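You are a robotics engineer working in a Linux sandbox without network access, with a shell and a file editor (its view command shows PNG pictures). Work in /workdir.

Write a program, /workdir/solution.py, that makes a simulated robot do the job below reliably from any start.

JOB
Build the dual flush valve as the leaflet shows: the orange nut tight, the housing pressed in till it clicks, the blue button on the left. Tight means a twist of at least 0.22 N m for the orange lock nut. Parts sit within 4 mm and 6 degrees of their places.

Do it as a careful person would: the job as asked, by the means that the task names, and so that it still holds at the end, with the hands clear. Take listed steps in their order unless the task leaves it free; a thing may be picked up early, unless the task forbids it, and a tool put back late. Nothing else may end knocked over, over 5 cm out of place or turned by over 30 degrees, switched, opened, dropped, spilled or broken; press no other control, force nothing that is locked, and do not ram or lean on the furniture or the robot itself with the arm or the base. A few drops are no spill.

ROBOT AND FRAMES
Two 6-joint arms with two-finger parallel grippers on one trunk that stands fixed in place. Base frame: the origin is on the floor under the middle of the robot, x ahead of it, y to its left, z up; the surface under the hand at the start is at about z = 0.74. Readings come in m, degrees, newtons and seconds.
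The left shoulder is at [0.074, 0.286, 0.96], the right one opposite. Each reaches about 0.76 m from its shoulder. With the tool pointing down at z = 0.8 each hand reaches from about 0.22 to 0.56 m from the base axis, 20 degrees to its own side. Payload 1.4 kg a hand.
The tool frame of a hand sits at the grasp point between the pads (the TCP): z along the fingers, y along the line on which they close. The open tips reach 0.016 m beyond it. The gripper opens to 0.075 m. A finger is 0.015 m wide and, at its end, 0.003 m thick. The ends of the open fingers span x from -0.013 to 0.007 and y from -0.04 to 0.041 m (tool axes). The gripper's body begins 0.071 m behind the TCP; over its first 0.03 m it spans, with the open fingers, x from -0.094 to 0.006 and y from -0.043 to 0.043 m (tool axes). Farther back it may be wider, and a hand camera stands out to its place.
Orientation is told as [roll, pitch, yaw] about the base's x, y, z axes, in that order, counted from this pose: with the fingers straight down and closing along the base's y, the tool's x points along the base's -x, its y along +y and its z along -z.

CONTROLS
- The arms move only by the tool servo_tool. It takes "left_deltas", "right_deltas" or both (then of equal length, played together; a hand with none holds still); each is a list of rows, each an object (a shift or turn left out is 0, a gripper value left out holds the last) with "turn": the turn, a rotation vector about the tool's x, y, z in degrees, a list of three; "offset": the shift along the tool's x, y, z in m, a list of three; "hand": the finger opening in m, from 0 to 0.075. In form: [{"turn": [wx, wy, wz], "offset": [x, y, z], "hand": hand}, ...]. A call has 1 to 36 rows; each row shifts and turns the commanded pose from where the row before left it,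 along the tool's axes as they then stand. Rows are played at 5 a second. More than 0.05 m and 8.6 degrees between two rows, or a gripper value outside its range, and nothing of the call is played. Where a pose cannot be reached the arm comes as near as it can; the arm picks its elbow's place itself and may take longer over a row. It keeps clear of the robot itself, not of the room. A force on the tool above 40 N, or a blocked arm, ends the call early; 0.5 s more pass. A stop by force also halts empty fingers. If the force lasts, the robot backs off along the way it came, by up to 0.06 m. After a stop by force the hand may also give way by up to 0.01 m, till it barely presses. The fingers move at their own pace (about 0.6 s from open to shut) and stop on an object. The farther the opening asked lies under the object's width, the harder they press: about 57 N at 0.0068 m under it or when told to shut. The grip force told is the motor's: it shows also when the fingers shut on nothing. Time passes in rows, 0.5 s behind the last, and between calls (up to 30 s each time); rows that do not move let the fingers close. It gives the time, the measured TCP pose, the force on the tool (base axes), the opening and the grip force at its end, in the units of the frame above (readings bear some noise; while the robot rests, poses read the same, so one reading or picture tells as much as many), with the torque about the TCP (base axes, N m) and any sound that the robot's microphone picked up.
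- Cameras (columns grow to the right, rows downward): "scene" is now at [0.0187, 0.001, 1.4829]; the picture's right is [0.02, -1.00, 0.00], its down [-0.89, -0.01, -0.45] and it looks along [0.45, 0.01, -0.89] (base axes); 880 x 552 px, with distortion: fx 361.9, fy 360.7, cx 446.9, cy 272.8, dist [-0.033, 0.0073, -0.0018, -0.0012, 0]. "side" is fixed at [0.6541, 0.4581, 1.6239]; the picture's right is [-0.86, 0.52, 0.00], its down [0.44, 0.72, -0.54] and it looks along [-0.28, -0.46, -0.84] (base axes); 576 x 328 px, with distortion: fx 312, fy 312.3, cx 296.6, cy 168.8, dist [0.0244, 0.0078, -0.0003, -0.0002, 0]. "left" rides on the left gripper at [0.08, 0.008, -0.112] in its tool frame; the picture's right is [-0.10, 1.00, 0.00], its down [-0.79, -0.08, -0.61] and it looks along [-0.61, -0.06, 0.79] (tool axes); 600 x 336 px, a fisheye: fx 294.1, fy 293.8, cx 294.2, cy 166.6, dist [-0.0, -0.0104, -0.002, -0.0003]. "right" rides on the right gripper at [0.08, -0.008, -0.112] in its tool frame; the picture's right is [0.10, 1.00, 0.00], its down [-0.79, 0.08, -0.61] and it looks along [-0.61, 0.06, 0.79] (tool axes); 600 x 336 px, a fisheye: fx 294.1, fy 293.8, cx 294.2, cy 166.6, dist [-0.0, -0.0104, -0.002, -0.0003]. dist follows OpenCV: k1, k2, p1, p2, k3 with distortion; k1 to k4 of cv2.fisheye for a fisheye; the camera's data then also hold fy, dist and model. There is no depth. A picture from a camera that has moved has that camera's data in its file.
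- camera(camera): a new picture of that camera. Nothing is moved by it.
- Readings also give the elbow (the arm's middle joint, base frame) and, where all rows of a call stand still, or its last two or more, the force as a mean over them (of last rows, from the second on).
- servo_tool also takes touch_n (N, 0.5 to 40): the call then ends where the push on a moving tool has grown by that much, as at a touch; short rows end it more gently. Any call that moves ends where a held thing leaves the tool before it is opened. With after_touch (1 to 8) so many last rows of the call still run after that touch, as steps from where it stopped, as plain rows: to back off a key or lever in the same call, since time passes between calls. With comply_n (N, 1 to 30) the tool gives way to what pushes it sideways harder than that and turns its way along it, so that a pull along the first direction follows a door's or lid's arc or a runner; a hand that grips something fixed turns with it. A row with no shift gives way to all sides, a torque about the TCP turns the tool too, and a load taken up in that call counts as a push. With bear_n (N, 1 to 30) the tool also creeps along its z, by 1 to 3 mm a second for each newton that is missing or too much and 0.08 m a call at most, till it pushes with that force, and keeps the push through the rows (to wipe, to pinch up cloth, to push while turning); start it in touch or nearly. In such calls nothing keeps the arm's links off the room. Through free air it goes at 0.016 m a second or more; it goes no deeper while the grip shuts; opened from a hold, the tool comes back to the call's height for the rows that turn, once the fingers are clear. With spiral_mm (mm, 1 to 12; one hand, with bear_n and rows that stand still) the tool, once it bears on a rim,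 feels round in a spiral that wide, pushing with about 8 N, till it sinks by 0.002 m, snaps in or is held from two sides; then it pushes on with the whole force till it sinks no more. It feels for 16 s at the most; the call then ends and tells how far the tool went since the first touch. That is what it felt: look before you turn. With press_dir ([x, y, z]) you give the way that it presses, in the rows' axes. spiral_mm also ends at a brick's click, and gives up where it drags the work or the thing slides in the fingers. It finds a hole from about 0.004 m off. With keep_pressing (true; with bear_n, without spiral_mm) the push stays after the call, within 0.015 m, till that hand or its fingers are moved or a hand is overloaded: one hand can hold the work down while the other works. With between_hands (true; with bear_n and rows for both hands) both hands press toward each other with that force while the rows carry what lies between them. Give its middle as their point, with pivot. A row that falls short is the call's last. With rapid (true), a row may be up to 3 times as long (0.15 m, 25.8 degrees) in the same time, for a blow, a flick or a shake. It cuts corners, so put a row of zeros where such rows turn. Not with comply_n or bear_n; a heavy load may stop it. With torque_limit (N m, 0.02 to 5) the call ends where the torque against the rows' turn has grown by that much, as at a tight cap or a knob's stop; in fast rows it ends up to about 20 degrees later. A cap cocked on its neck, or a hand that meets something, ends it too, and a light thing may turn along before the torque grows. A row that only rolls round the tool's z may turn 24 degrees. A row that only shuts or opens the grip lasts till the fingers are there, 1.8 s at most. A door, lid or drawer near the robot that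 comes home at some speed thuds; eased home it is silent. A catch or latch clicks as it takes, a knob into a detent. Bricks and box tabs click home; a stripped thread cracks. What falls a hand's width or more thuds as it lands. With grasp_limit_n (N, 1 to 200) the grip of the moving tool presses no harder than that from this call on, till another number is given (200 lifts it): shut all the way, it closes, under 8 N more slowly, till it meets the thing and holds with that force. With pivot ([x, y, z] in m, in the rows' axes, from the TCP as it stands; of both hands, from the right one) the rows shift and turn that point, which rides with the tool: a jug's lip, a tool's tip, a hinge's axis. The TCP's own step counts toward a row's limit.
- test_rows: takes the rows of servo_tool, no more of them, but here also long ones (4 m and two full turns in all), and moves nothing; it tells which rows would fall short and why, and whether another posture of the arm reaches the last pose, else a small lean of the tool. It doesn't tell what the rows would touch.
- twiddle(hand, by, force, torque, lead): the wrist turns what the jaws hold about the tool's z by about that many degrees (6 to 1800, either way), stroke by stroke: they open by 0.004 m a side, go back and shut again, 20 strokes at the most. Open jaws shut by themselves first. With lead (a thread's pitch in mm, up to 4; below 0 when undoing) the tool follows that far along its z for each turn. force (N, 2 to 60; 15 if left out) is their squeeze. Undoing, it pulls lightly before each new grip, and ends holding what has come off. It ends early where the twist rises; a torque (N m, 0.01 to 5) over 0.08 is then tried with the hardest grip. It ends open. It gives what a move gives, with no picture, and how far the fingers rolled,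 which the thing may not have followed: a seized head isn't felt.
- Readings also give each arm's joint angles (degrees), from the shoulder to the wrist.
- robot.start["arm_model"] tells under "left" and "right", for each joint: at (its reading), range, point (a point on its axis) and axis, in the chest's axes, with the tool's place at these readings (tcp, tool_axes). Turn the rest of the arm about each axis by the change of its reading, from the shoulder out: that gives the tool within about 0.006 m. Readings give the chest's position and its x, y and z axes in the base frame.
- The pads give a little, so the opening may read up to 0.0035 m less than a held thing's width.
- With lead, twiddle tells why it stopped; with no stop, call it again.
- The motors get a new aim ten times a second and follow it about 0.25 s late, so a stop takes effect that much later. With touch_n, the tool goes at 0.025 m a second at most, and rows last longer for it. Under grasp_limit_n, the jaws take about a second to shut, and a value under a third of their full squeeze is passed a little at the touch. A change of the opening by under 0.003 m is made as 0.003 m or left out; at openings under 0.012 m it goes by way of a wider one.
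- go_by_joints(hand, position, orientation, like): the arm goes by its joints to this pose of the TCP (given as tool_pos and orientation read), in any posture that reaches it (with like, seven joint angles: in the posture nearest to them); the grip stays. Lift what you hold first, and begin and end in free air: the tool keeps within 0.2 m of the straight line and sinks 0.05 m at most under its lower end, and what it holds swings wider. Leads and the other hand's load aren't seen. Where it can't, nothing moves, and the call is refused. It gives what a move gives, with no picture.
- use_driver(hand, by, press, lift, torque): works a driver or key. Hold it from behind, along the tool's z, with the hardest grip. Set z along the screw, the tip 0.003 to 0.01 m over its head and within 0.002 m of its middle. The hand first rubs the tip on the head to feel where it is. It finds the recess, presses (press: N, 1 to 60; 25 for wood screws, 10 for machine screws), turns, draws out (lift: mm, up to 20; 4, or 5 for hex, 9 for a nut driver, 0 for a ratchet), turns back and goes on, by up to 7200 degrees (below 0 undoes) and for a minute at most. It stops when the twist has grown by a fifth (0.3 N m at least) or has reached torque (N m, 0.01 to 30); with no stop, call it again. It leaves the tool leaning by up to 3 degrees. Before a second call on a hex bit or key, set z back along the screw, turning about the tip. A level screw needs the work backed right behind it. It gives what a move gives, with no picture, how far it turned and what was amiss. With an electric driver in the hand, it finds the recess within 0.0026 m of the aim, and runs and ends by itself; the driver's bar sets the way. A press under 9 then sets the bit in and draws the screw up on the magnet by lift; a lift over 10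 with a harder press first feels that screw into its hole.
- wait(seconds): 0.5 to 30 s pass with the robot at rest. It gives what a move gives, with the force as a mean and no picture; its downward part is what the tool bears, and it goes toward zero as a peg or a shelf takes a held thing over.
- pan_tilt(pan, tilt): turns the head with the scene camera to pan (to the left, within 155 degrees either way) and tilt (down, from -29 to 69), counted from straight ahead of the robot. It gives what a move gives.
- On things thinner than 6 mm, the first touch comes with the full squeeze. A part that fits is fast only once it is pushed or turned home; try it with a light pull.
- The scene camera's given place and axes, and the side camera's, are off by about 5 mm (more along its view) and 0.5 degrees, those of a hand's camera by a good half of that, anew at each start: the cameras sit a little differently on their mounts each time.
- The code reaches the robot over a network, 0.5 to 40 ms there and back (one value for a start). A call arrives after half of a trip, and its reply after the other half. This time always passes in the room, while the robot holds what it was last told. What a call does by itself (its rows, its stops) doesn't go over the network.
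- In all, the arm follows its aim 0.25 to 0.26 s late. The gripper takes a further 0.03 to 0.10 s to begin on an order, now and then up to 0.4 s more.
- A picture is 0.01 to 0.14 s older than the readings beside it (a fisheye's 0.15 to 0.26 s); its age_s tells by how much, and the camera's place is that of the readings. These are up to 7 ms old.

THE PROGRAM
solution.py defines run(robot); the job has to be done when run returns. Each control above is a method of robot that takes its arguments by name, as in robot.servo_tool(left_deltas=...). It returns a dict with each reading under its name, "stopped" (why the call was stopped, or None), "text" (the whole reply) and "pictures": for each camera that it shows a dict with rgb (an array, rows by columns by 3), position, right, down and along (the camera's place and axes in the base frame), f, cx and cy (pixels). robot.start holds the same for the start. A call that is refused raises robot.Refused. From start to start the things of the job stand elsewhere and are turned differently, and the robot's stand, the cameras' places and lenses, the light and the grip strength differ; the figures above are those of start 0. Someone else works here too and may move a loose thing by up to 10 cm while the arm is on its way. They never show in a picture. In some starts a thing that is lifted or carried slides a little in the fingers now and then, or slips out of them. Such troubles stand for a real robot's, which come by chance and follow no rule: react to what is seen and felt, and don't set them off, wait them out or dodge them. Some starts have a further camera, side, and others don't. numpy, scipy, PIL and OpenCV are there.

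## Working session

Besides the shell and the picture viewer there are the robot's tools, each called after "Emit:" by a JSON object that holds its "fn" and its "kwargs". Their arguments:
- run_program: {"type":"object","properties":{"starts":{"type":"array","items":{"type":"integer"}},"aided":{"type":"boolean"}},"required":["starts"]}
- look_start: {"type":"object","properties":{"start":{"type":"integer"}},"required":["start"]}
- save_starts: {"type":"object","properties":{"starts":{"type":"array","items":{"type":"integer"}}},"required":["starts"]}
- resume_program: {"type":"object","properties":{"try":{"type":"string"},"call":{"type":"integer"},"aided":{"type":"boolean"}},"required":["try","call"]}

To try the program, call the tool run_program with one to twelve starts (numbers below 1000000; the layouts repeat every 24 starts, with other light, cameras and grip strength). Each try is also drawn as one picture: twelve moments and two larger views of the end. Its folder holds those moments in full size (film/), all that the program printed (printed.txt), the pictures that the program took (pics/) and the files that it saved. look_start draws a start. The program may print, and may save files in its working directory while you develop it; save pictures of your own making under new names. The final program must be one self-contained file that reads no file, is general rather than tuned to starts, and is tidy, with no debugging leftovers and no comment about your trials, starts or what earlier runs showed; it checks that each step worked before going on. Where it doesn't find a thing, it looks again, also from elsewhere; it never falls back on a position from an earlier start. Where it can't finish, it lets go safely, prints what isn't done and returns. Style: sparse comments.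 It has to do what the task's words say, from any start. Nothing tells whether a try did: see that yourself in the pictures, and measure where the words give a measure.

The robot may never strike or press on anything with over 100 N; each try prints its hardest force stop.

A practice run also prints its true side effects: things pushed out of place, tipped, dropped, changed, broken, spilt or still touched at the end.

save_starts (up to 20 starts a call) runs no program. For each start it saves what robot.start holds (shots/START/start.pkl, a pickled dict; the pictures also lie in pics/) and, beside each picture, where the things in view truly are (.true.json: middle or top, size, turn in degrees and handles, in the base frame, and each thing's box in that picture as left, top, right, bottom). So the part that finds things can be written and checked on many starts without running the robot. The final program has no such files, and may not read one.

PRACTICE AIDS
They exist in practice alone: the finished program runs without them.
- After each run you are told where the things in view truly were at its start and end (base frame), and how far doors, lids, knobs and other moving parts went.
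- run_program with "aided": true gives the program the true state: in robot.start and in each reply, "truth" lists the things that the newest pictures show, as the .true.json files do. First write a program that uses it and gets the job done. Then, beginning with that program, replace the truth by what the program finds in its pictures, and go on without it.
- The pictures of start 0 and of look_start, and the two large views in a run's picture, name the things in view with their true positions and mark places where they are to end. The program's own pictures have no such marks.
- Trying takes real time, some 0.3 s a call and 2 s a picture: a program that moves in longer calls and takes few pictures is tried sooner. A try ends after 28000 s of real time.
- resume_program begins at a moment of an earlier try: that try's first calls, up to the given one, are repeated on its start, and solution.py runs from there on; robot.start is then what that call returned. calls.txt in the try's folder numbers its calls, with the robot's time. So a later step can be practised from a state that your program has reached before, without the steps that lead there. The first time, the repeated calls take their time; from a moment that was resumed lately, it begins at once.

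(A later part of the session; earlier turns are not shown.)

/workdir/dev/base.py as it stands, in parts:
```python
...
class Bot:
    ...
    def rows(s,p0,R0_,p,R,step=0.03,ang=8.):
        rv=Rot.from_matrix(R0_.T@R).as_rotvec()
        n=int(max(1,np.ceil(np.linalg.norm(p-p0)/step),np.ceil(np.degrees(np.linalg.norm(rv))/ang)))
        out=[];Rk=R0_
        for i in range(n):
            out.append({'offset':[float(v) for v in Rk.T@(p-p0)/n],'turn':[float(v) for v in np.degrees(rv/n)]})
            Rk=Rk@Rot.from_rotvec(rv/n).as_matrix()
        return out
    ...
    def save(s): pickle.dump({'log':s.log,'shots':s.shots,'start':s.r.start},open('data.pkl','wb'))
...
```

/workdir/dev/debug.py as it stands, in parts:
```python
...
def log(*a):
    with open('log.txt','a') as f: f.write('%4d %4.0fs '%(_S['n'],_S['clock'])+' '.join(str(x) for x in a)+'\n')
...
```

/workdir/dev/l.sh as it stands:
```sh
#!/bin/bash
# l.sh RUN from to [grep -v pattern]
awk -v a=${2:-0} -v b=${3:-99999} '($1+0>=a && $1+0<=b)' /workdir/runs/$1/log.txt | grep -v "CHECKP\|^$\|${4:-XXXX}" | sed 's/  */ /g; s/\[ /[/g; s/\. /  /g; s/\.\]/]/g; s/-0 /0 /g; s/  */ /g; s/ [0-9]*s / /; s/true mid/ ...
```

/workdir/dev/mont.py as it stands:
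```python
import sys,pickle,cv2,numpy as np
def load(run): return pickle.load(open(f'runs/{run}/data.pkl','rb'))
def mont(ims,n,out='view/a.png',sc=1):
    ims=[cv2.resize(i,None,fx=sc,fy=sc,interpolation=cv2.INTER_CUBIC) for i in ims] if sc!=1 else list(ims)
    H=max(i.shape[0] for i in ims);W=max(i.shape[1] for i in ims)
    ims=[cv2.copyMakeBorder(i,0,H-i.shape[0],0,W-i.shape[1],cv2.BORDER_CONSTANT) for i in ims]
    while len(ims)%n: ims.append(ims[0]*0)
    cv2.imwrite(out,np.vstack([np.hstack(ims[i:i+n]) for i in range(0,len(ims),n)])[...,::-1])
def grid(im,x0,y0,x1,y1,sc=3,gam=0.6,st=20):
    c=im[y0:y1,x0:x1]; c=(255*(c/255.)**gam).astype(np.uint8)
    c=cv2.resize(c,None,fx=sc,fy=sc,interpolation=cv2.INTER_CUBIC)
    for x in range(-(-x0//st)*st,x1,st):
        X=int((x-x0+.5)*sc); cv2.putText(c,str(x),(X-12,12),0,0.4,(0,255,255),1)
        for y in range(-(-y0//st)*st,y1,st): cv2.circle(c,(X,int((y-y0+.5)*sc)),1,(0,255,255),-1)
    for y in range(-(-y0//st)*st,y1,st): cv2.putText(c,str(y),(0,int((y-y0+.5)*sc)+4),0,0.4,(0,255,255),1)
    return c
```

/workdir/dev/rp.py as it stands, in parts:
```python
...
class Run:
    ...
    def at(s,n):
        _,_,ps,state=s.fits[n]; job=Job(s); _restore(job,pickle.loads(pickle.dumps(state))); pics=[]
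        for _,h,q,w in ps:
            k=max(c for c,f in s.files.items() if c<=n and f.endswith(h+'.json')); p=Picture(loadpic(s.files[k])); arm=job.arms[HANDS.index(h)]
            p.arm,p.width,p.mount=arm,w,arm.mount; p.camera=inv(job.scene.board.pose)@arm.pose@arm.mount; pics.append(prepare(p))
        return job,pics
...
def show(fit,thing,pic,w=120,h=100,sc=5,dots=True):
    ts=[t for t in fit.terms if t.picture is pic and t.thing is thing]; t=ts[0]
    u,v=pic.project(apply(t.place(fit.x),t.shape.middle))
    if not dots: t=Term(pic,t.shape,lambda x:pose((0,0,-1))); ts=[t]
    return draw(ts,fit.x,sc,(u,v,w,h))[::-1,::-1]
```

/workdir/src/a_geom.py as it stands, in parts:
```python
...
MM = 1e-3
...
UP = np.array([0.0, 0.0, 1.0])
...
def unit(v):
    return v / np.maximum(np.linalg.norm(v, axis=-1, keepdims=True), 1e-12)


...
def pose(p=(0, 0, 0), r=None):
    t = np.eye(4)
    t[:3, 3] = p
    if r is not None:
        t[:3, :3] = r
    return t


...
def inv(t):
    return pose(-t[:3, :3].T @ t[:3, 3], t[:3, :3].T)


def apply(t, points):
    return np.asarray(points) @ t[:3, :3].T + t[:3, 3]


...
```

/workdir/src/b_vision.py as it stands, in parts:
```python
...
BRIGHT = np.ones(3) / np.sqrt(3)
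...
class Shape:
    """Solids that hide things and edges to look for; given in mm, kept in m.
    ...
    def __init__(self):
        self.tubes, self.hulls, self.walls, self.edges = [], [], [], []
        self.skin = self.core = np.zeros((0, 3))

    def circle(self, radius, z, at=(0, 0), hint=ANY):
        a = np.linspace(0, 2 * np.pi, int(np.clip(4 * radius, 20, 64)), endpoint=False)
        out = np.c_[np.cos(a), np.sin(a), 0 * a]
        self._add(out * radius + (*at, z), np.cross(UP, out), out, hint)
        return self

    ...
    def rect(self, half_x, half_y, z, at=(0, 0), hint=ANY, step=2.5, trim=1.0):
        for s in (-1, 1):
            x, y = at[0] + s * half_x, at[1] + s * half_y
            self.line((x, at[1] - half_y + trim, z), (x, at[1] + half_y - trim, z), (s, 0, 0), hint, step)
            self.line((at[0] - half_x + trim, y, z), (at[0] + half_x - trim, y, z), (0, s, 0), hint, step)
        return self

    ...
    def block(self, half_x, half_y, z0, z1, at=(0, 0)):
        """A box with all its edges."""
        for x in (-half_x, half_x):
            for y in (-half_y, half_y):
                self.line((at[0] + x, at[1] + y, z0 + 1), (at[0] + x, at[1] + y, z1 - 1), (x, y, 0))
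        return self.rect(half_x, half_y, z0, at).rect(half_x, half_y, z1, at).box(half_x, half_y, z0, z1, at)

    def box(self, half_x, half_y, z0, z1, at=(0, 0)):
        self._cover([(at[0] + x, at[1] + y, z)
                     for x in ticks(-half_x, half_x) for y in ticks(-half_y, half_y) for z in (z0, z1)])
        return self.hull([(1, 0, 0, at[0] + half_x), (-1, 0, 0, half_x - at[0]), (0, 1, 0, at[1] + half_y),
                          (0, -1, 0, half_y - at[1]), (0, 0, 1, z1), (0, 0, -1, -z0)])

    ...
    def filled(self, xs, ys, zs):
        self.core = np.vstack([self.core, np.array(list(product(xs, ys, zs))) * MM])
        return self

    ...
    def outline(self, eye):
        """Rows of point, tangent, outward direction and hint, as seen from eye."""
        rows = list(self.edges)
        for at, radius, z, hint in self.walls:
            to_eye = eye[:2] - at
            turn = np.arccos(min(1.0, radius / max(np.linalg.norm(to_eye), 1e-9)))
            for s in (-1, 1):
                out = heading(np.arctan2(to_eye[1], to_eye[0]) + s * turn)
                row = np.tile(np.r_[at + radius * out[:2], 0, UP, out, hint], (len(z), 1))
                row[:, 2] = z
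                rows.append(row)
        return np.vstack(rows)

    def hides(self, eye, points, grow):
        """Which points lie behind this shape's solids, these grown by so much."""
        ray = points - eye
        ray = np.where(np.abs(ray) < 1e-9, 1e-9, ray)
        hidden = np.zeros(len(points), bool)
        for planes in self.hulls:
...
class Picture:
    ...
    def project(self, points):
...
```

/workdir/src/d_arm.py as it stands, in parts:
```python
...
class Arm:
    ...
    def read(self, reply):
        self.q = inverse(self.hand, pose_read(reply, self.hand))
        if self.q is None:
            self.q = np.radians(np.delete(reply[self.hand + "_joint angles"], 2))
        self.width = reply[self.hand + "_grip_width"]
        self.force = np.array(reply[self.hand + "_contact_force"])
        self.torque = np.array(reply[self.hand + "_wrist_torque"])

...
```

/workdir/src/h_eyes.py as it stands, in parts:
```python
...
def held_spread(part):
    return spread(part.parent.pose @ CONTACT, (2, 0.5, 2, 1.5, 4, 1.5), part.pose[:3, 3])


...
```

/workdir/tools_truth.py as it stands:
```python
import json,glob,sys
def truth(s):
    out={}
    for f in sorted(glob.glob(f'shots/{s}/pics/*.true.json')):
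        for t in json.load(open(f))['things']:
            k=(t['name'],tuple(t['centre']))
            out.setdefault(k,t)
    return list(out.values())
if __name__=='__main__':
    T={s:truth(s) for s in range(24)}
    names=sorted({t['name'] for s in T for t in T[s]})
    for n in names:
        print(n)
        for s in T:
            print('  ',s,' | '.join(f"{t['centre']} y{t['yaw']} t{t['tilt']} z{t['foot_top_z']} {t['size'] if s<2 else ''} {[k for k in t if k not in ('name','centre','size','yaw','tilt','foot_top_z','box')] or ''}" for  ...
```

View /workdir/view/a.png

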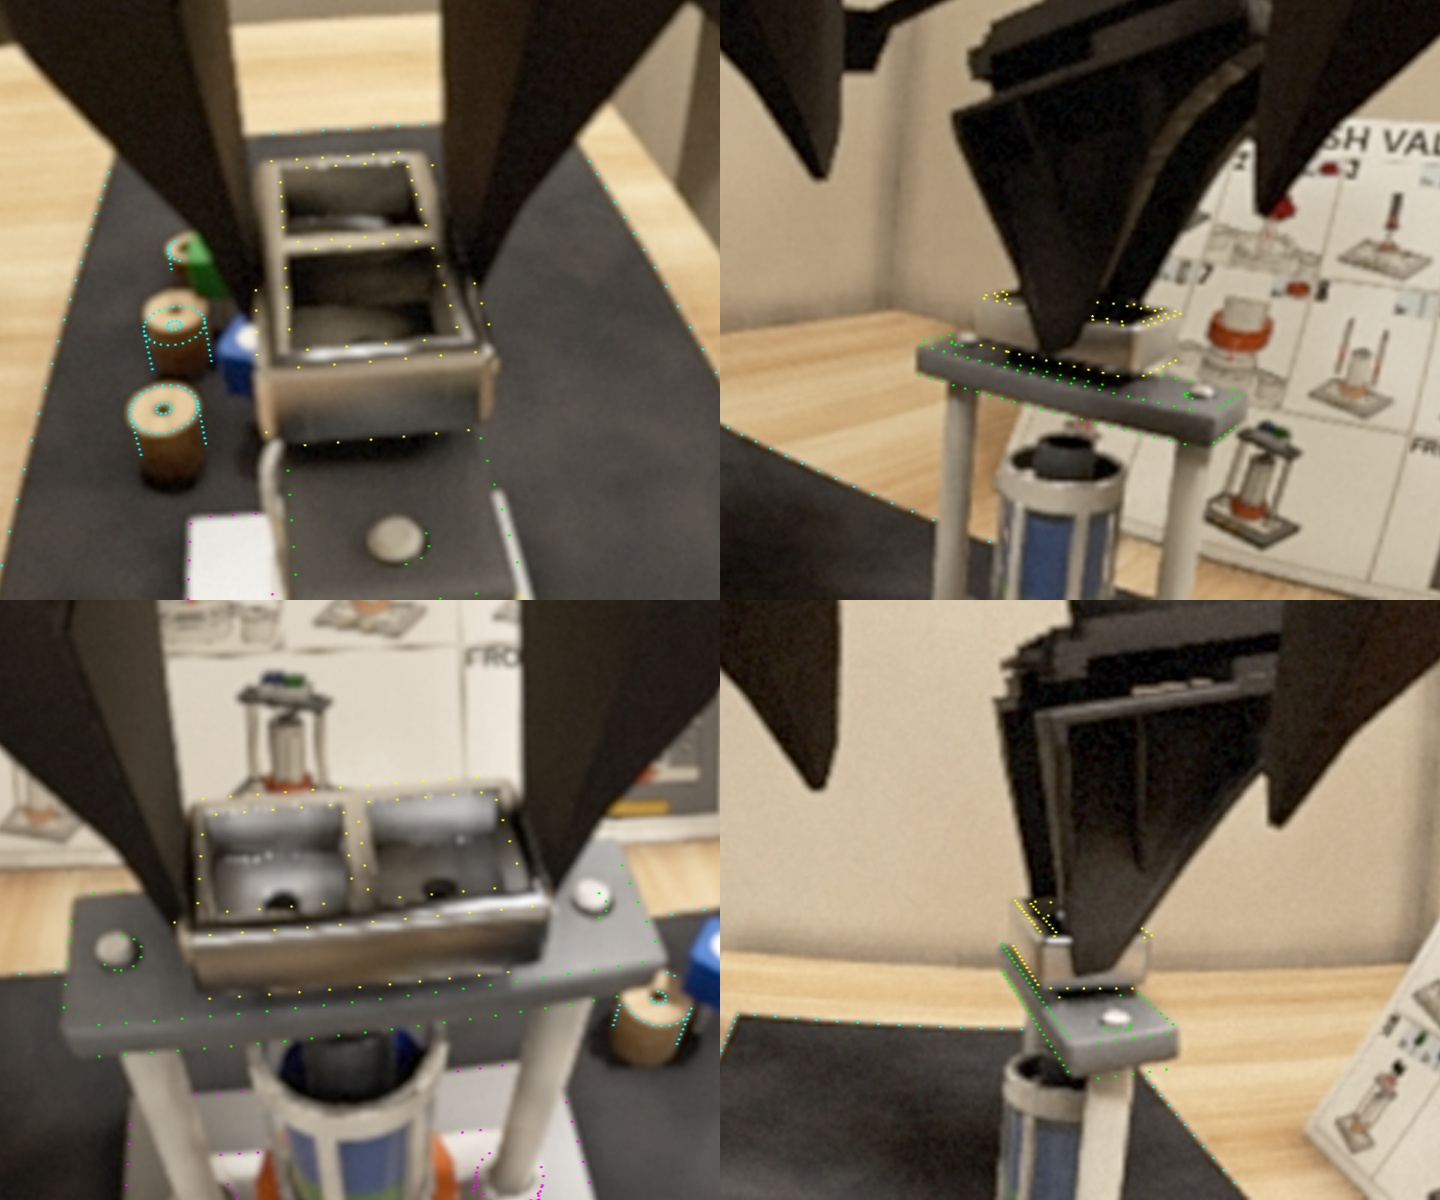

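```bash
cd /workdir; grep -n "snap\|click" runs/021_start*/log.txt | cut -c1-200; ls runs | tail -14; for r in runs/020_*; do echo $r; grep -n -B14 -A3 "snap" $r/log.txt | grep -v " fit \|wide" | sed 's/  */ /g' | cut -c1-150 | tail -16; done 2>&1 | head -80
```

```text
runs/021_start0/log.txt:1360:1021 1916s REPLY None heard: snap
runs/021_start11/log.txt:1287: 886 1676s REPLY None heard: snap
runs/021_start5/log.txt:1937:1599 2664s REPLY None heard: snap
018_start9
019_start9
020_start1
020_start12
020_start4
020_start9
021_start0
021_start11
021_start13
021_start17
021_start18
021_start3
021_start5
021_start7
runs/020_start1
runs/020_start12
323- 322 519s PLUNGE button housing 0.1526
324- 324 524s plunged [ 1.5 -0.5 148.9 0.9 0.9 -0.5] F [0. 0.2 2.9]
325- 324 524s DRIVE button housing [[ 0. -0. 0.] az -0 t 180] 0.1386 
326- 325 525s glide right miss [ 5.1 1.3 11.8 0.8 -1.7 -0.3] [ 6.8 1.8 150.6 -1.7 -0.8 -0.8] F [7.7 7.4 4.5] push 0
327- 326 527s glide right miss [-0.2 -0.3 1.7 0.2 -0.3 -0.2] [ 1.5 0.3 148.3 -0.3 -0.2 -0.6] F [-4.6 -5.8 2.4] push 3
328- 327 528s glide right miss [ 5.5 3.5 10.2 0.7 -1.7 0.3] [ 7.2 4. 148.5 -1.7 -0.7 -0.2] F [0.5 0.9 7.7] push 3
329- 328 530s glide right miss [ 1.7 -2.4 3. -0.6 -0.4 0.2] [ 3.3 -1.9 147.5 -0.4 0.6 -0.3] F [-6.5 -6.8 6.1] push 6
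330- 329 531s glide right miss [ 1.1 -2. 2.9 -0.6 -0.3 0.2] [ 2.8 -1.5 146.4 -0.3 0.6 -0.3] F [ 0.1 -1.1 12.5] push 9
331- 330 533s glide right miss [ 1.1 -1.5 3.2 -0.8 -0.5 0.3] [ 2.8 -0.9 145.6 -0.5 0.8 -0.2] F [ 1.4 0.4 16. ] push 12
332- 331 534s glide right miss [ 1.7 -4.2 2.6 -1.3 -0.6 0.3] [ 3.4 -3.7 144.2 -0.6 1.3 -0.2] F [ 0.7 0.5 18.8] push 15
333- 332 536s glide right miss [ 3.1 -3.9 5.4 -1.4 -0.9 0.2] [ 4.7 -3.3 142.5 -0.9 1.4 -0.3] F [ 1.9 1.5 20.8] push 15
334- 333 538s glide right miss [ 1. -6.2 2.2 -1.9 -0.5 0.3] [ 2.6 -5.7 140.7 -0.5 1.9 -0.2] F [ 1.1 1. 22.3] push 18
335- 334 539s glide right miss [ 0.8 -7.2 3.1 -2.1 -0.4 0.4] [ 2.4 -6.7 140.1 -0.4 2.1 -0. ] F [ 0.2 1.2 23.7] push 18
336: 335 541s REPLY None heard: snap
337- 335 541s glide right miss [-0.4 4. -2.2 1.4 0.2 -0.2] [ 1.3 4.6 134.9 0.2 -1.4 -0.6] F [-0.7 1.2 22.7] push 21
339- 338 543s button housing [ 6.4 7.8 144. -3.3 -0.8 -0.6] true mid [ 3. 8. 157.] tilt 2 yaw 87.0 err [ 2.7 -0.4 -1.1]
runs/020_start4
runs/020_start9
232- 196 382s bridge [ 0.6 -0. 141.2 1.4 0.1 179.4] true mid [ 0. 0. 146.] tilt 0 yaw 90.0 err [ 0.7 -0. 0.7]
233- 197 384s settle 1 0.9 [ 0.1 -0.3 0.2 0.8 1.1 -0.2]
235- 199 384s button housing [ 1.2 0.8 157.4 1.5 -0.6 179.3] true mid [ 1. 1. 169.] tilt 1 yaw 89.0 err [ 0.5 -0.3 0.4]
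236- 199 384s bridge [ 0.4 0. 141.2 1.4 0.2 179.4] true mid [ 0. 0. 146.] tilt 0 yaw 90.0 err [0.6 0. 0.7]
237- 199 384s aligned [ 0.5 0.8 5. 0.6 1.5 -0.1]
238- 199 384s PLUNGE button housing 0.1523
239- 201 388s plunged [ 0.3 0.1 149.8 2.4 0.1 179.3] F [-2.9 -3.9 3.1]
240- 201 388s DRIVE button housing [[ 0. -0. 0.] az 180 t 180] 0.1383 
241- 202 390s glide right miss [ 1.8 2.2 10.6 0.9 -1.1 -0.1] [ 2.5 2.2 150.4 -1.1 -0.9 179.3] F [7.2 4.5 4.4] push 0
242- 203 392s glide right miss [ 0.7 1.8 3.5 0.3 -0.3 -0. ] [ 1.4 1.9 149.9 -0.3 -0.3 179.4] F [-5.5 -4.4 0.9] push 3
243- 204 393s glide right miss [ 1.8 2.6 3. 0.4 -0.5 -0. ] [ 2.5 2.7 148.9 -0.5 -0.4 179.4] F [ 2.9 0.8 11.5] push 6
244- 205 395s glide right miss [ 2.5 3. 3.4 0.6 -0.6 -0.1] [ 3.1 3.1 148.3 -0.6 -0.6 179.4] F [-2.1 -0.9 12.6] push 9
245: 206 396s REPLY None heard: snap
246- 206 396s glide right miss [-2.1 -2.4 -3.1 -0.7 0.5 0. ] [ -1.3 -2.4 141.3 0.5 0.7 179.4] F [-0.9 0. 13.8] push 12
247- 207 398s glide right miss [-2.5 -2.8 4.1 -0.6 0.6 -0.1] [ -1.8 -2.7 141. 0.6 0.6 179.3] F [ 1.2 1.7 17.4] push 12
248- 208 399s glide right miss [-3.5 -2.5 3.5 -0.5 0.5 0.1] [ -2.7 -2.5 140.5 0.5 0.5 179.5] F [ 1.9 1.1 20.5] push 15
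```

```bash
cd /workdir; ls runs/021_start18 | grep -v "^o0\|^o1\|^ck"; python -c "
from PIL import Image
ims=[Image.open('runs/021_start18/o%04d.jpg'%n) for n in (894,919,923)]
ims=[i.resize((i.width*5//6,i.height*5//6)) for i in ims]
w=max(i.width for i in ims); h=sum(i.height for i in ims)
m=Image.new('RGB',(w,h)); y=0
for i in ims: m.paste(i,(0,y)); y+=i.height
m.save('view/a.png'); print(m.size)"; ls runs/021_start18/pics | tail -5
```

```text
calls.txt
film
film.png
log.txt
pics
printed.txt
rec.pkl
solution.py
(1200, 1500)
995_left.png
997_left.json
997_left.png
999_left.json
999_left.png
```

View /workdir/view/a.png

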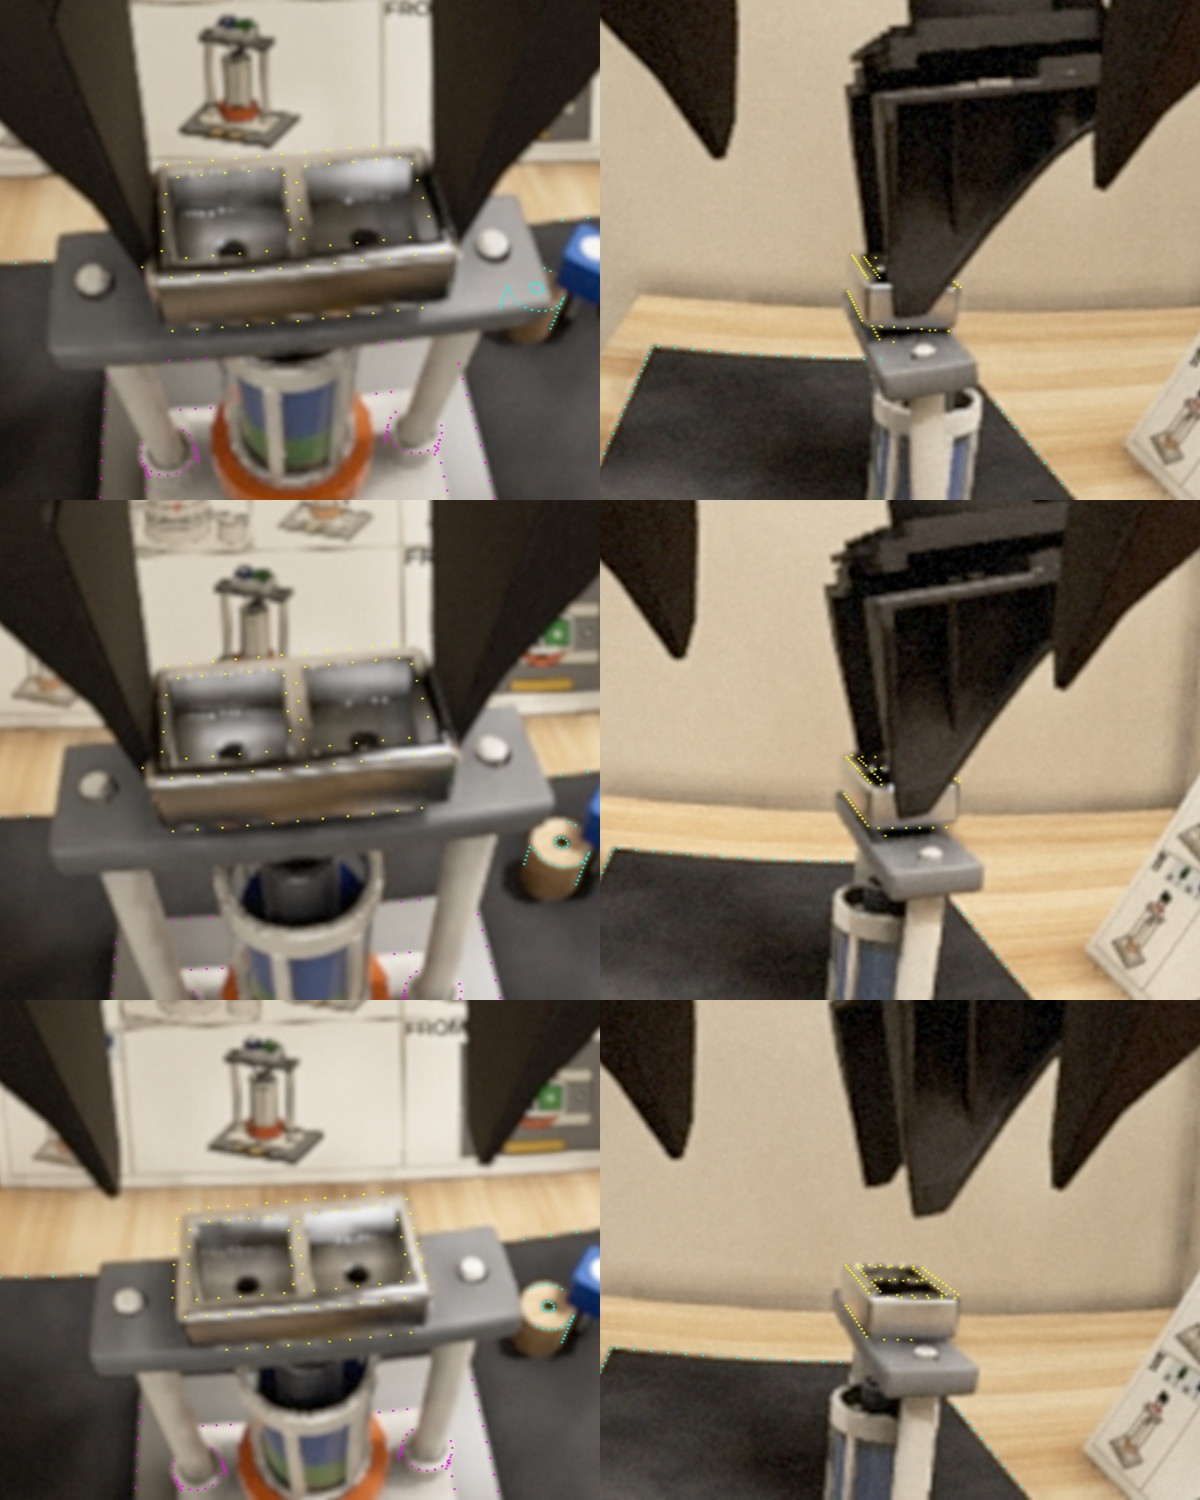

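```bash
cd /workdir; cat dev/vis.py; for r in 11 18 5 0; do grep -n "PICK button housing\|PLUNGE button" runs/021_start$r/log.txt | cut -c1-120 | head -5; done; W=130 dev/l.sh 021_start11 845 868 "REPLY None stops\| fit \|wide\| g " | head -30
```

```text
import sys,glob,pickle,json,time
sys.path+=['/workdir/dev','/workdir']
from mont import *
for _f in sorted(glob.glob('/workdir/src/[a-z]_*.py')): exec(compile(open(_f).read(),_f,'exec'))
np.set_printoptions(precision=2,suppress=True,linewidth=200)
def draw(terms,x,sc=3,crop=None,gam=0.7):
    pic=terms[0].picture
    im=(255*(np.asarray(pic.data['rgb'])/255.)**gam).astype(np.uint8)
    im=cv2.resize(im,None,fx=sc,fy=sc,interpolation=cv2.INTER_CUBIC)
    for k,t in enumerate(terms):
        if not t.sample(x): continue
        for u,v in t.pixels: cv2.circle(im,(int(((u+.5)*sc-.5)*16),int(((v+.5)*sc-.5)*16)),int(9 if sc>2 else 6),[(0,255,255),(255,0,255),(255,255,0),(0,255,0)][k%4],-1,cv2.LINE_AA,4)
    if crop is not None:
        u,v,w,h=crop; u=int(np.clip(u-w//2,0,im.shape[1]/sc-w)*sc); v=int(np.clip(v-h//2,0,im.shape[0]/sc-h)*sc)
        im=im[v:v+int(h*sc),u:u+int(w*sc)]
    return im
def read_pose(r,h): return pose(r[h+'_tool_pos'],Rotation.from_euler('xyz',r[h+'_orientation'],degrees=True).as_matrix()@DOWN)
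class DimTerm(Term):
    def __init__(s,pic,make,place,cols,dcols,**k):
        Term.__init__(s,pic,None,place,**k); s.make=make; s.cols=cols; s.dcols=dcols
    def sample(s,x):
        s.shape=s.make(x); n=Term.sample(s,x); s.eye=inv(s.place(x))[:3,3]
        if n:
            o=s.shape.outline(s.eye)[:,:3]; s.n=len(o); s.idx=np.linalg.norm(s.points[:,None]-o[None],axis=2).argmin(1)
        return n
    def slopes(s,x,basis):
        J=np.zeros((len(s.points),basis.shape[1]))
        for j,b in enumerate(basis.T):
            i=np.flatnonzero(b)[0]
            if i in s.dcols:
                for e in (1e-3,-1e-3):
                    o=s.make(x+e*b).outline(s.eye)
                    if len(o)==s.n: break
                P=apply(s.place(x+e*b),o[s.idx,:3])
            elif i in s.cols: e=1e-3; P=apply(s.place(x+e*b),s.points)
            else: continue
            J[:,j]=((s.picture.project(P)-s.pixels)*s.normal).sum(1)/e
        return J
def mount0(h):
    s=SIDE[h]; u,_,vt=np.linalg.svd(np.array([[-.0974*s,-.7868,-.6095],[.9953,-.077*s,-.0598*s],[0,-.6124,.7906]]))
    return pose([.0799,.0079*s,-.1111],u@vt)
1228: 846 1598s PICK button housing left [[ 0.34 -0.1   0.78] az -94 t 10] 0.0600
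1266: 870 1652s PLUNGE button housing 0.1520
1114: 840 1507s PICK button housing left [[ 0.31 -0.09  0.78] az -107 t 10] 0.0600
1158: 872 1567s PLUNGE button housing 0.1520
999: 723 1348s PICK button housing left [[ 0.28 -0.1   0.77] az -95 t 20] 0.0340
1058: 796 1455s PLUNGE button housing 0.1520
1093: 835 1497s PLUNGE button housing 0.1520
1153: 877 1556s PICK button housing left [[0.47 0.13 0.93] az 0 t 16] 0.0600
1189: 907 1620s PICK button housing left [[0.33 0.05 0.78] az -0 t 10] 0.0600
1223: 921 1740s PICK button housing right [[ 0.33 -0.22  0.78] az 22 t 10] 0.0340
1269: 961 1812s PLUNGE button housing 0.1520
1328:1001 1874s PICK button housing right [[ 0.41 -0.02  0.93] az 0 t 19] 0.0600
 846 bridge 331/0.48/0.44 [0.5 0.6 140.9 0.2 0 -179.3] T [0 1 146] tilt 0 yaw 90.0 err [0.5 -0.4 0.4]
 846 DONE bridge [0.5 0.6 141 0.2 0 -179.3] off 0.8 T [0 1 146] tilt 0 yaw 90.0 err [0.5 -0.4 0.5] cpu 129 real 3761
 846 INSTALL button housing 
 846 FETCH button housing
 846 PICK button housing left [[0.34 -0.1 0.78] az -94 t 10] 0.0600
 850 button housing 158/0.44/0.44 [-68.6 -182.6 0 0 0 86 ] T [-69 -183 12] tilt 0 yaw -4.0 err [0.4 0.4 0 ]
 851 g [0.1 -0.8 1.7 -0.1 -0.3 0 ] F [-0.8 -0.7 2.3]
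 852 button housing 158/0.36/0.36 [-68.7 -181.9 -0.1 0 0 86.2] T [-69 -183 12] tilt 0 yaw -4.0 err [0.3 1.1 -0.1]
 853 g [-1 0.5 -0.7 0.1 0 0 ] F [-1.9 1.6 1.9]
 854 button housing 158/0.32/0.32 [-69 -181.9 0 0 0 86.4] T [-69 -183 12] tilt 0 yaw -4.0 err [0 1.1 0 ]
 857 settle 3 0.7 [-0.7 0.5 -0.5 -0.1 0.1 0.2]
 858 fingers left 0.0 -> 59.1 44.2
 859 g [-1.7 2 -9.5 1.2 0.9 0 ] [-71.8 -179.2 100.4 0.9 -1.2 86.3] F [-4.7 4.9 -1.8]
 860 button housing 137/0.46/0.37 [-71.2 -186.1 94.6 1.9 -2.1 85.8] T [-71 -181 112] tilt 2 yaw -4.0 err [0.2 -5.5 -5.4]
 860 INSERT button housing
 860 PRESENT button housing
 861 OBSERVE button housing 
 862 THREAD button housing 0.1520 0.1440
 862 ALIGN button housing 0.1520
 864 button housing 249/0.39/0.37 [-5.5 2.3 188.1 3.2 0.9 -179.4] T [-7 2 200] tilt 1 yaw 91.0 err [2.2 0.5 0.1]
 864 bridge 373/0.42/0.42 [0.4 0.9 141 0.1 0.1 179.9] T [0 1 146] tilt 0 yaw 90.0 err [0.4 0 0.5]
 865 g [0.1 1.8 -5.2 0.7 0.7 0 ] [0.8 2.6 165.8 0.7 -0.7 179.9] F [8.2 -4.2 2 ]
 867 button housing 236/0.39/0.38 [1 3.8 164.2 0.6 -0.3 -179.9] T [0 3 177] tilt 4 yaw 91.0 err [1.1 0.8 -0.8]
 867 bridge 331/0.41/0.40 [0.4 0.7 141 0.1 0.4 179.5] T [0 1 146] tilt 0 yaw 90.0 err [0.4 -0.2 0.5]
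 868 g [0 0 -1.2 0 0.2 0.3] [0.9 0.4 156.8 0.2 0 179.8] F [6.7 -4.1 1.5]
 868 settle 0 0.3 [0 0 -0.2 0 0.2 0.3]
```

```bash
cd /workdir; cat > dev/crop.py <<'E'
exec(open('/workdir/dev/rp.py').read())
def crop(R,n,idx,hand,w=100,h=80,sc=6,gam=.6):
    job,pics=R.at(n); p=[p for p in pics if p.arm.hand==hand][0]; part=job.parts[idx]
    u,v=p.project(apply(inv(p.arm.pose@p.arm.mount)@part.pose,part.shape.middle))
    im=(255*(np.asarray(p.data['rgb'])/255.)**gam).astype(np.uint8)
    im=cv2.getRectSubPix(im,(w,h),(float(round(u))+.5,float(round(v))+.5))
    return cv2.resize(im,None,fx=sc,fy=sc,interpolation=cv2.INTER_CUBIC)[::-1,::-1]
E
cat > /tmp/a.py <<'E'
exec(open('/workdir/dev/crop.py').read())
R=Run('021_start11'); ims=[crop(R,864,9,'right',80,64),crop(R,867,9,'right',80,64),crop(R,854,9,'left',160,128,3)]
R=Run('021_start5'); ims+=[crop(R,762,9,'right',80,64),crop(R,823,9,'right',80,64),crop(R,823,9,'left',160,128,3)]
R=Run('021_start0'); ims+=[crop(R,961,9,'left',80,64),crop(R,961,9,'right',160,128,3),crop(R,846 if 846 in R.fits else 921,8,'right',160,128,3)]
mont(ims,3)
E
python /tmp/a.py
```

```text
(no output)
```

View /workdir/view/a.png

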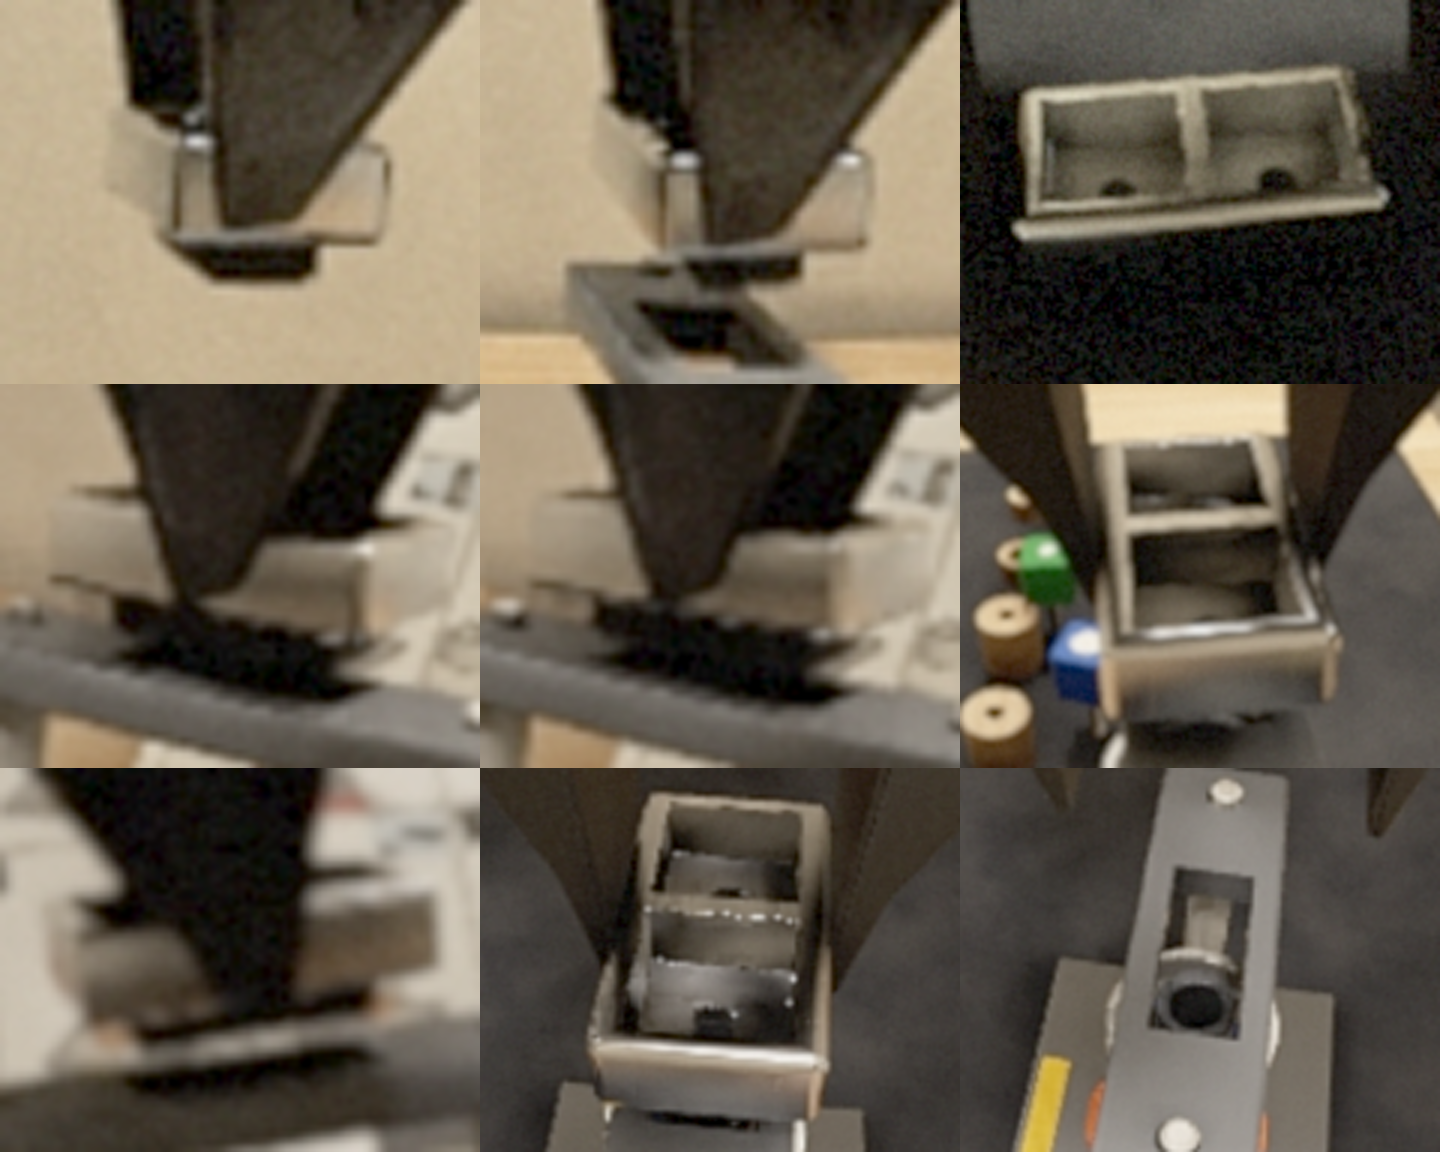

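```bash
cd /workdir; python - <<'E'
import sys; sys.path+=['/workdir']
from tools_truth import truth
for t in truth(1):
    if 'hous' in t['name'] or 'bridge' in t['name']: print(t)
E
cat > /tmp/a.py <<'E'
exec(open('/workdir/dev/crop.py').read())
def ov(R,n,hand,w,h,sc):
    job,pics=R.at(n); p=[p for p in pics if p.arm.hand==hand][0]; part=job.parts[9]
    fit=job.scene.fit(pics,{part:held_spread(part)*.01},0)
    return [show(fit,part,p,w,h,sc,False),show(fit,part,p,w,h,sc)]
R=Run('021_start11'); ims=ov(R,864,'left',140,100,5)
R=Run('021_start18'); ims+=ov(R,872,'left',140,100,5)
R=Run('021_start5'); ims+=ov(R,835,'left',140,100,5)
mont(ims,2)
E
python /tmp/a.py
```

```text
{'name': 'bridge leg', 'centre': [0.475, -0.21, 0.817], 'size': [0.012, 0.012, 0.136], 'yaw': -90.0, 'tilt': 0, 'foot_top_z': [0.749, 0.885], 'box': [65, 183, 112, 253]}
{'name': 'bridge leg', 'centre': [0.475, -0.27, 0.817], 'size': [0.012, 0.012, 0.136], 'yaw': -90.0, 'tilt': 0, 'foot_top_z': [0.749, 0.885], 'box': [41, 186, 88, 253]}
{'name': 'valve bridge', 'centre': [0.277, -0.103, 0.754], 'size': [0.112, 0.032, 0.011], 'yaw': -68.0, 'tilt': 0, 'foot_top_z': [0.749, 0.76], 'box': [76, 12, 153, 90]}
{'name': 'button housing', 'centre': [0.405, -0.343, 0.761], 'size': [0.06, 0.034, 0.024], 'yaw': -72.0, 'tilt': 0, 'foot_top_z': [0.749, 0.773], 'box': [23, 148, 50, 179]}
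```

View /workdir/view/a.png

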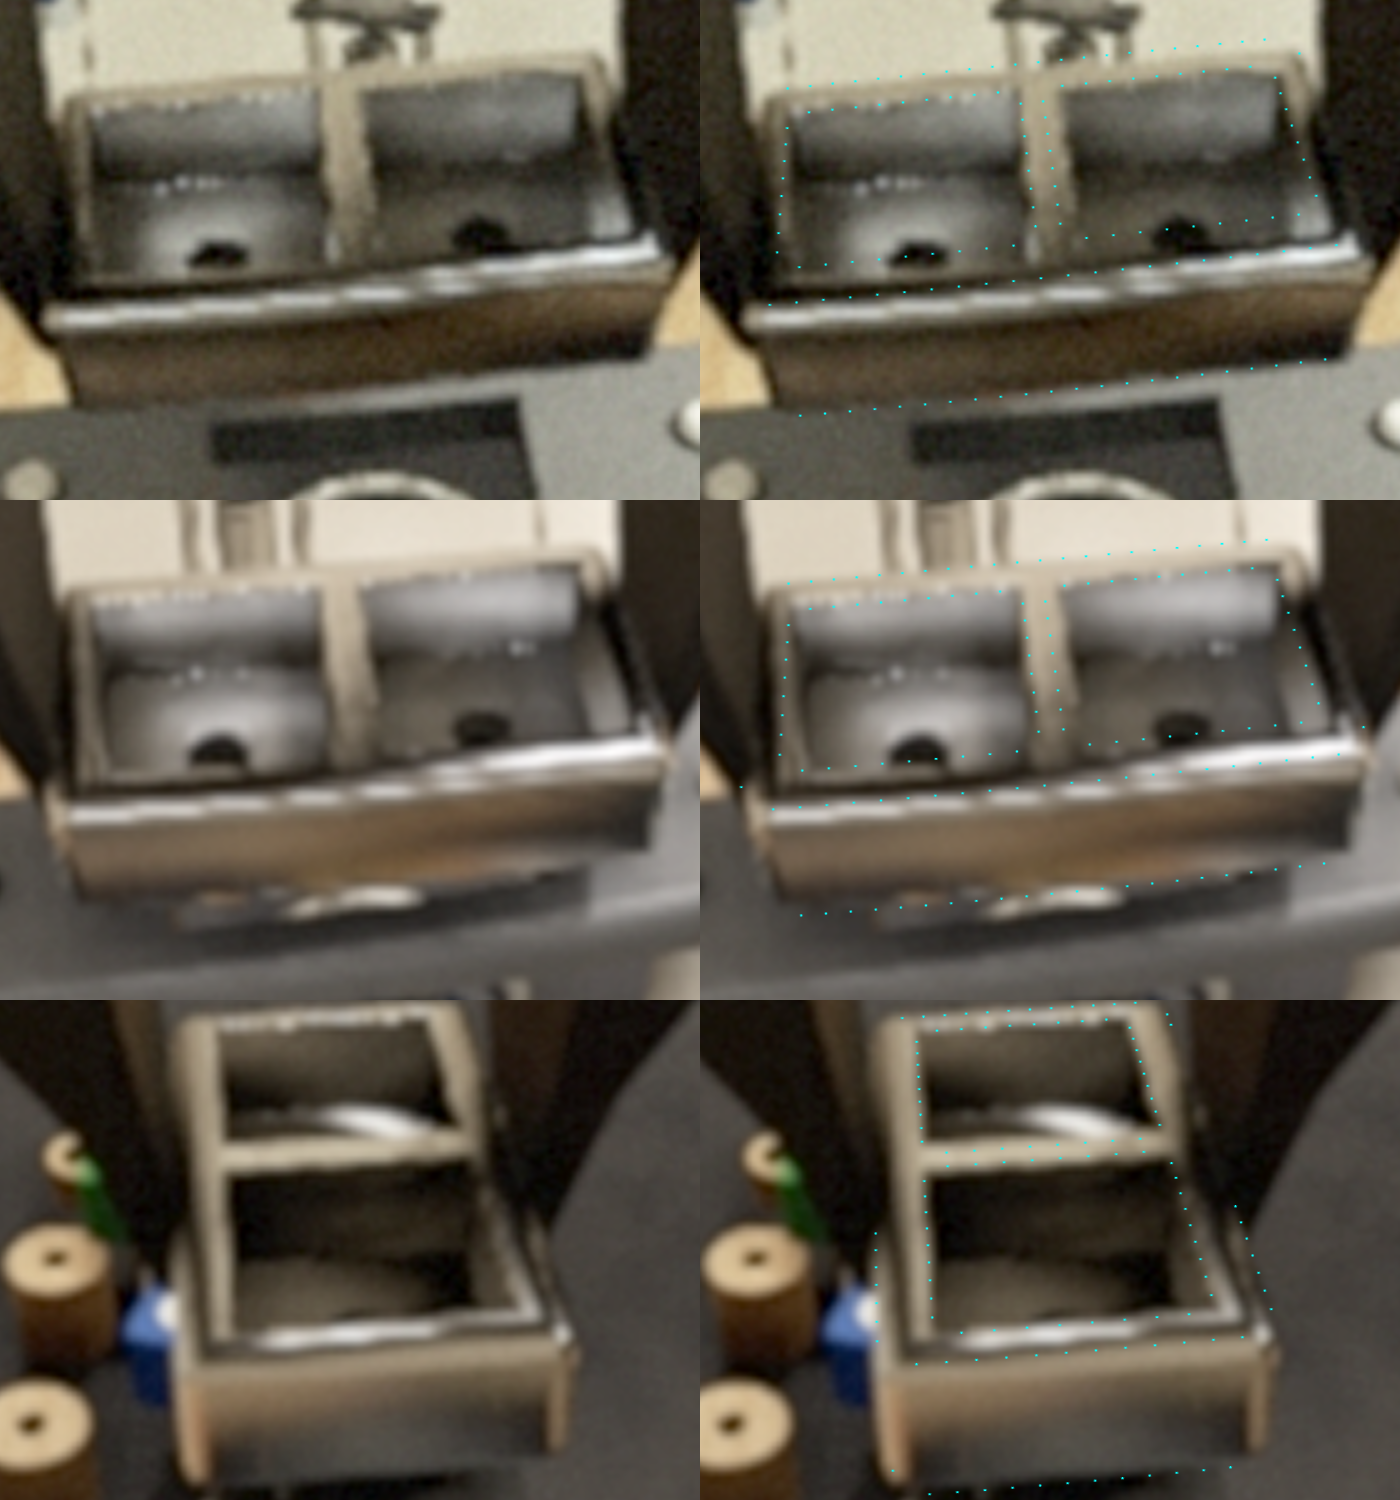

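```bash
cd /workdir; cp -r src /tmp/src_021; python - <<'E'
import re
p='src/b_vision.py'; s=open(p).read()
s=s.replace("self.tubes, self.hulls, self.walls, self.edges = [], [], [], []","self.tubes, self.hulls, self.walls, self.edges, self.fillets = [], [], [], [], []")
s=s.replace('''    def box(self, half_x''','''    def rounded(self, half_x, half_y, z0, z1, radius):
        """The outline of a box with rounded edges."""
        half = np.array([half_x, half_y, (z1 - z0) / 2]) - radius
        for turn, signs in product(range(3), product((-1, 1), repeat=2)):
            along, *faces = np.roll(np.eye(3), turn, 0) * np.r_[1, signs][:, None]
            for share in np.linspace(-1, 1, int(half @ along / 0.9) + 1):
                point = half * (share * along + sum(faces)) + UP * (z0 + z1) / 2
                self.fillets.append(np.r_[point * MM, along, faces[0], faces[1], radius * MM])
        return self

    def box(self, half_x''')
s=s.replace('''                rows.append(row)
        return np.vstack(rows)
''','''                rows.append(row)
        if self.fillets:
            points, along, first, second, radius = np.hsplit(np.array(self.fillets), (3, 6, 9, 12))
            out = unit(np.cross(along, points - eye))
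            out *= np.sign((out * first).sum(1, keepdims=True))
            rows.append(np.hstack([points + radius * out, along, out, 0 * out])[(out * second).sum(1) > 0])
        return np.vstack(rows)
''')
open(p,'w').write(s)
E
cat > dev/hs.py <<'E'
exec(open('/workdir/dev/crop.py').read())
import re
def records(name,part='button housing'):
    out={}; phase=None
    for l in open('/workdir/runs/%s/log.txt'%name):
        w=l.split()
        if len(w)>2 and w[2].isupper() and w[2] in ('ALIGN','PLUNGE','PICK','RELEASE','CENTRE','SET_ASIDE','INSTALL'): phase=w[2] if part in l else None
        m=re.match(r'\s*(\d+)\s+\d+s\s+'+part+r' \d+/.*true mid \[(.*?)\] tilt (\d+) yaw (\S+)',l)
        if m: out[int(m[1])]=(phase,np.array(m[2].split(),float),int(m[3]),float(m[4]))
    return out
def hshape(d):
    hx,hy,z0,z1,r,px,py0,py1,zf,rh,sx,sy,sz=d
    s=Shape().rounded(hx,hy,z0,z1,r).block(sx,sy,sz,z0)
    k=.3*r; s.box(hx-k,hy-k,z0+k,zf-.1)
    for a in(-1,1):
        s.box((hx-k-px)/2,hy-k,zf,z1-k,(a*(hx-k+px)/2,0)).box(hx-k,(hy-k-py1)/2,zf,z1-k,(0,a*(hy-k+py1)/2))
        s.rect(px,(py1-py0)/2,z1,(0,a*(py0+py1)/2),BRIGHT,step=2.03).circle(rh,zf,(0,a*(py0+py1)/2),BRIGHT)
    s.box(hx-k,py0,zf,z1-k)
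    return s.filled((-14.5, 14.5), range(-28, 29, 7), [23])
E
cat > /tmp/a.py <<'E'
exec(open('/workdir/dev/hs.py').read())
for r in (0,5,11,18):
    rec=records('021_start%d'%r); print(r,' '.join('%d%s'%(n,v[0][0] if v[0] else '-') for n,v in rec.items()))
E
python /tmp/a.py
```

```text
0 925P 927P 929P 933P 938A 941A 945A 953A 961A 968P 979P 997P 1001R 1005P 1007P 1009P 1012P 1015P 1024P 1027C 1031R 1046- 1049- 1054- 1057- 1063- 1065- 1073- 1081- 1089- 1093- 1097- 1101- 1105- 1123- 1126- 1130- 1134- 1138- 1147- 1150- 1158- 1163- 1165- 1170- 1176- 1183- 1187-
5 727P 729P 731P 739P 743A 746A 754A 762A 766A 774A 782A 790A 804P 807A 815A 823A 831A 835A 843P 854P 873P 877R 880P 882P 884P 893P 896S 909P 911P 913P 919P 922S 932P 934P 936P 945P 949A 952A 958A 966A 974P 977A 985A 993P 996A 1001A 1009P 1012A 1020A 1028P 1031A 1039A 1047A 1055A 1063A 1071A 1079A 1087A 1101P 1107S 1115P 1117P 1119P 1128P 1131S 1140P 1142P 1144P 1148P 1152A 1155A 1159A 1167A 1175A 1183A 1191A 1199A 1213P 1216A 1224A 1233P 1236A 1244A 1252A 1260A 1268A 1276A 1284A 1292A 1306P 1317P 1333P 1337S 1346P 1348P 1350P 1354P 1358A 1361A 1369A 1377A 1385A 1393A 1401A 1409A 1423P 1433P 1450P 1499P 1501P 1503P 1509P 1513A 1516A 1520A 1528P 1531A 1539A 1547A 1555A 1563A 1571A 1579P 1589P 1602P 1605C 1609C 1612C 1616R 1636- 1639- 1644- 1652- 1656- 1658- 1666- 1671- 1675- 1688- 1692- 1711- 1720- 1724- 1730- 1732- 1740- 1743- 1750- 1756- 1764- 1772- 1778- 1793- 1796- 1804- 1809- 1813- 1817- 1949- 1953- 1956P 1958P 1960P 1969P 1973S
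11 850P 852P 854P 860P 864A 867A 870A 878P 889P 894C 898C 902R 1114- 1117- 1121- 1125- 1133- 1138- 1140- 1144- 1148- 1152- 1167- 1170- 1174- 1181- 1185- 1190- 1192- 1196- 1200- 1205- 1211- 1215- 1219- 1224- 1228-
18 844P 846P 848P 854P 858A 861A 868A 872A 881P 894P 915P 919C 923R
```

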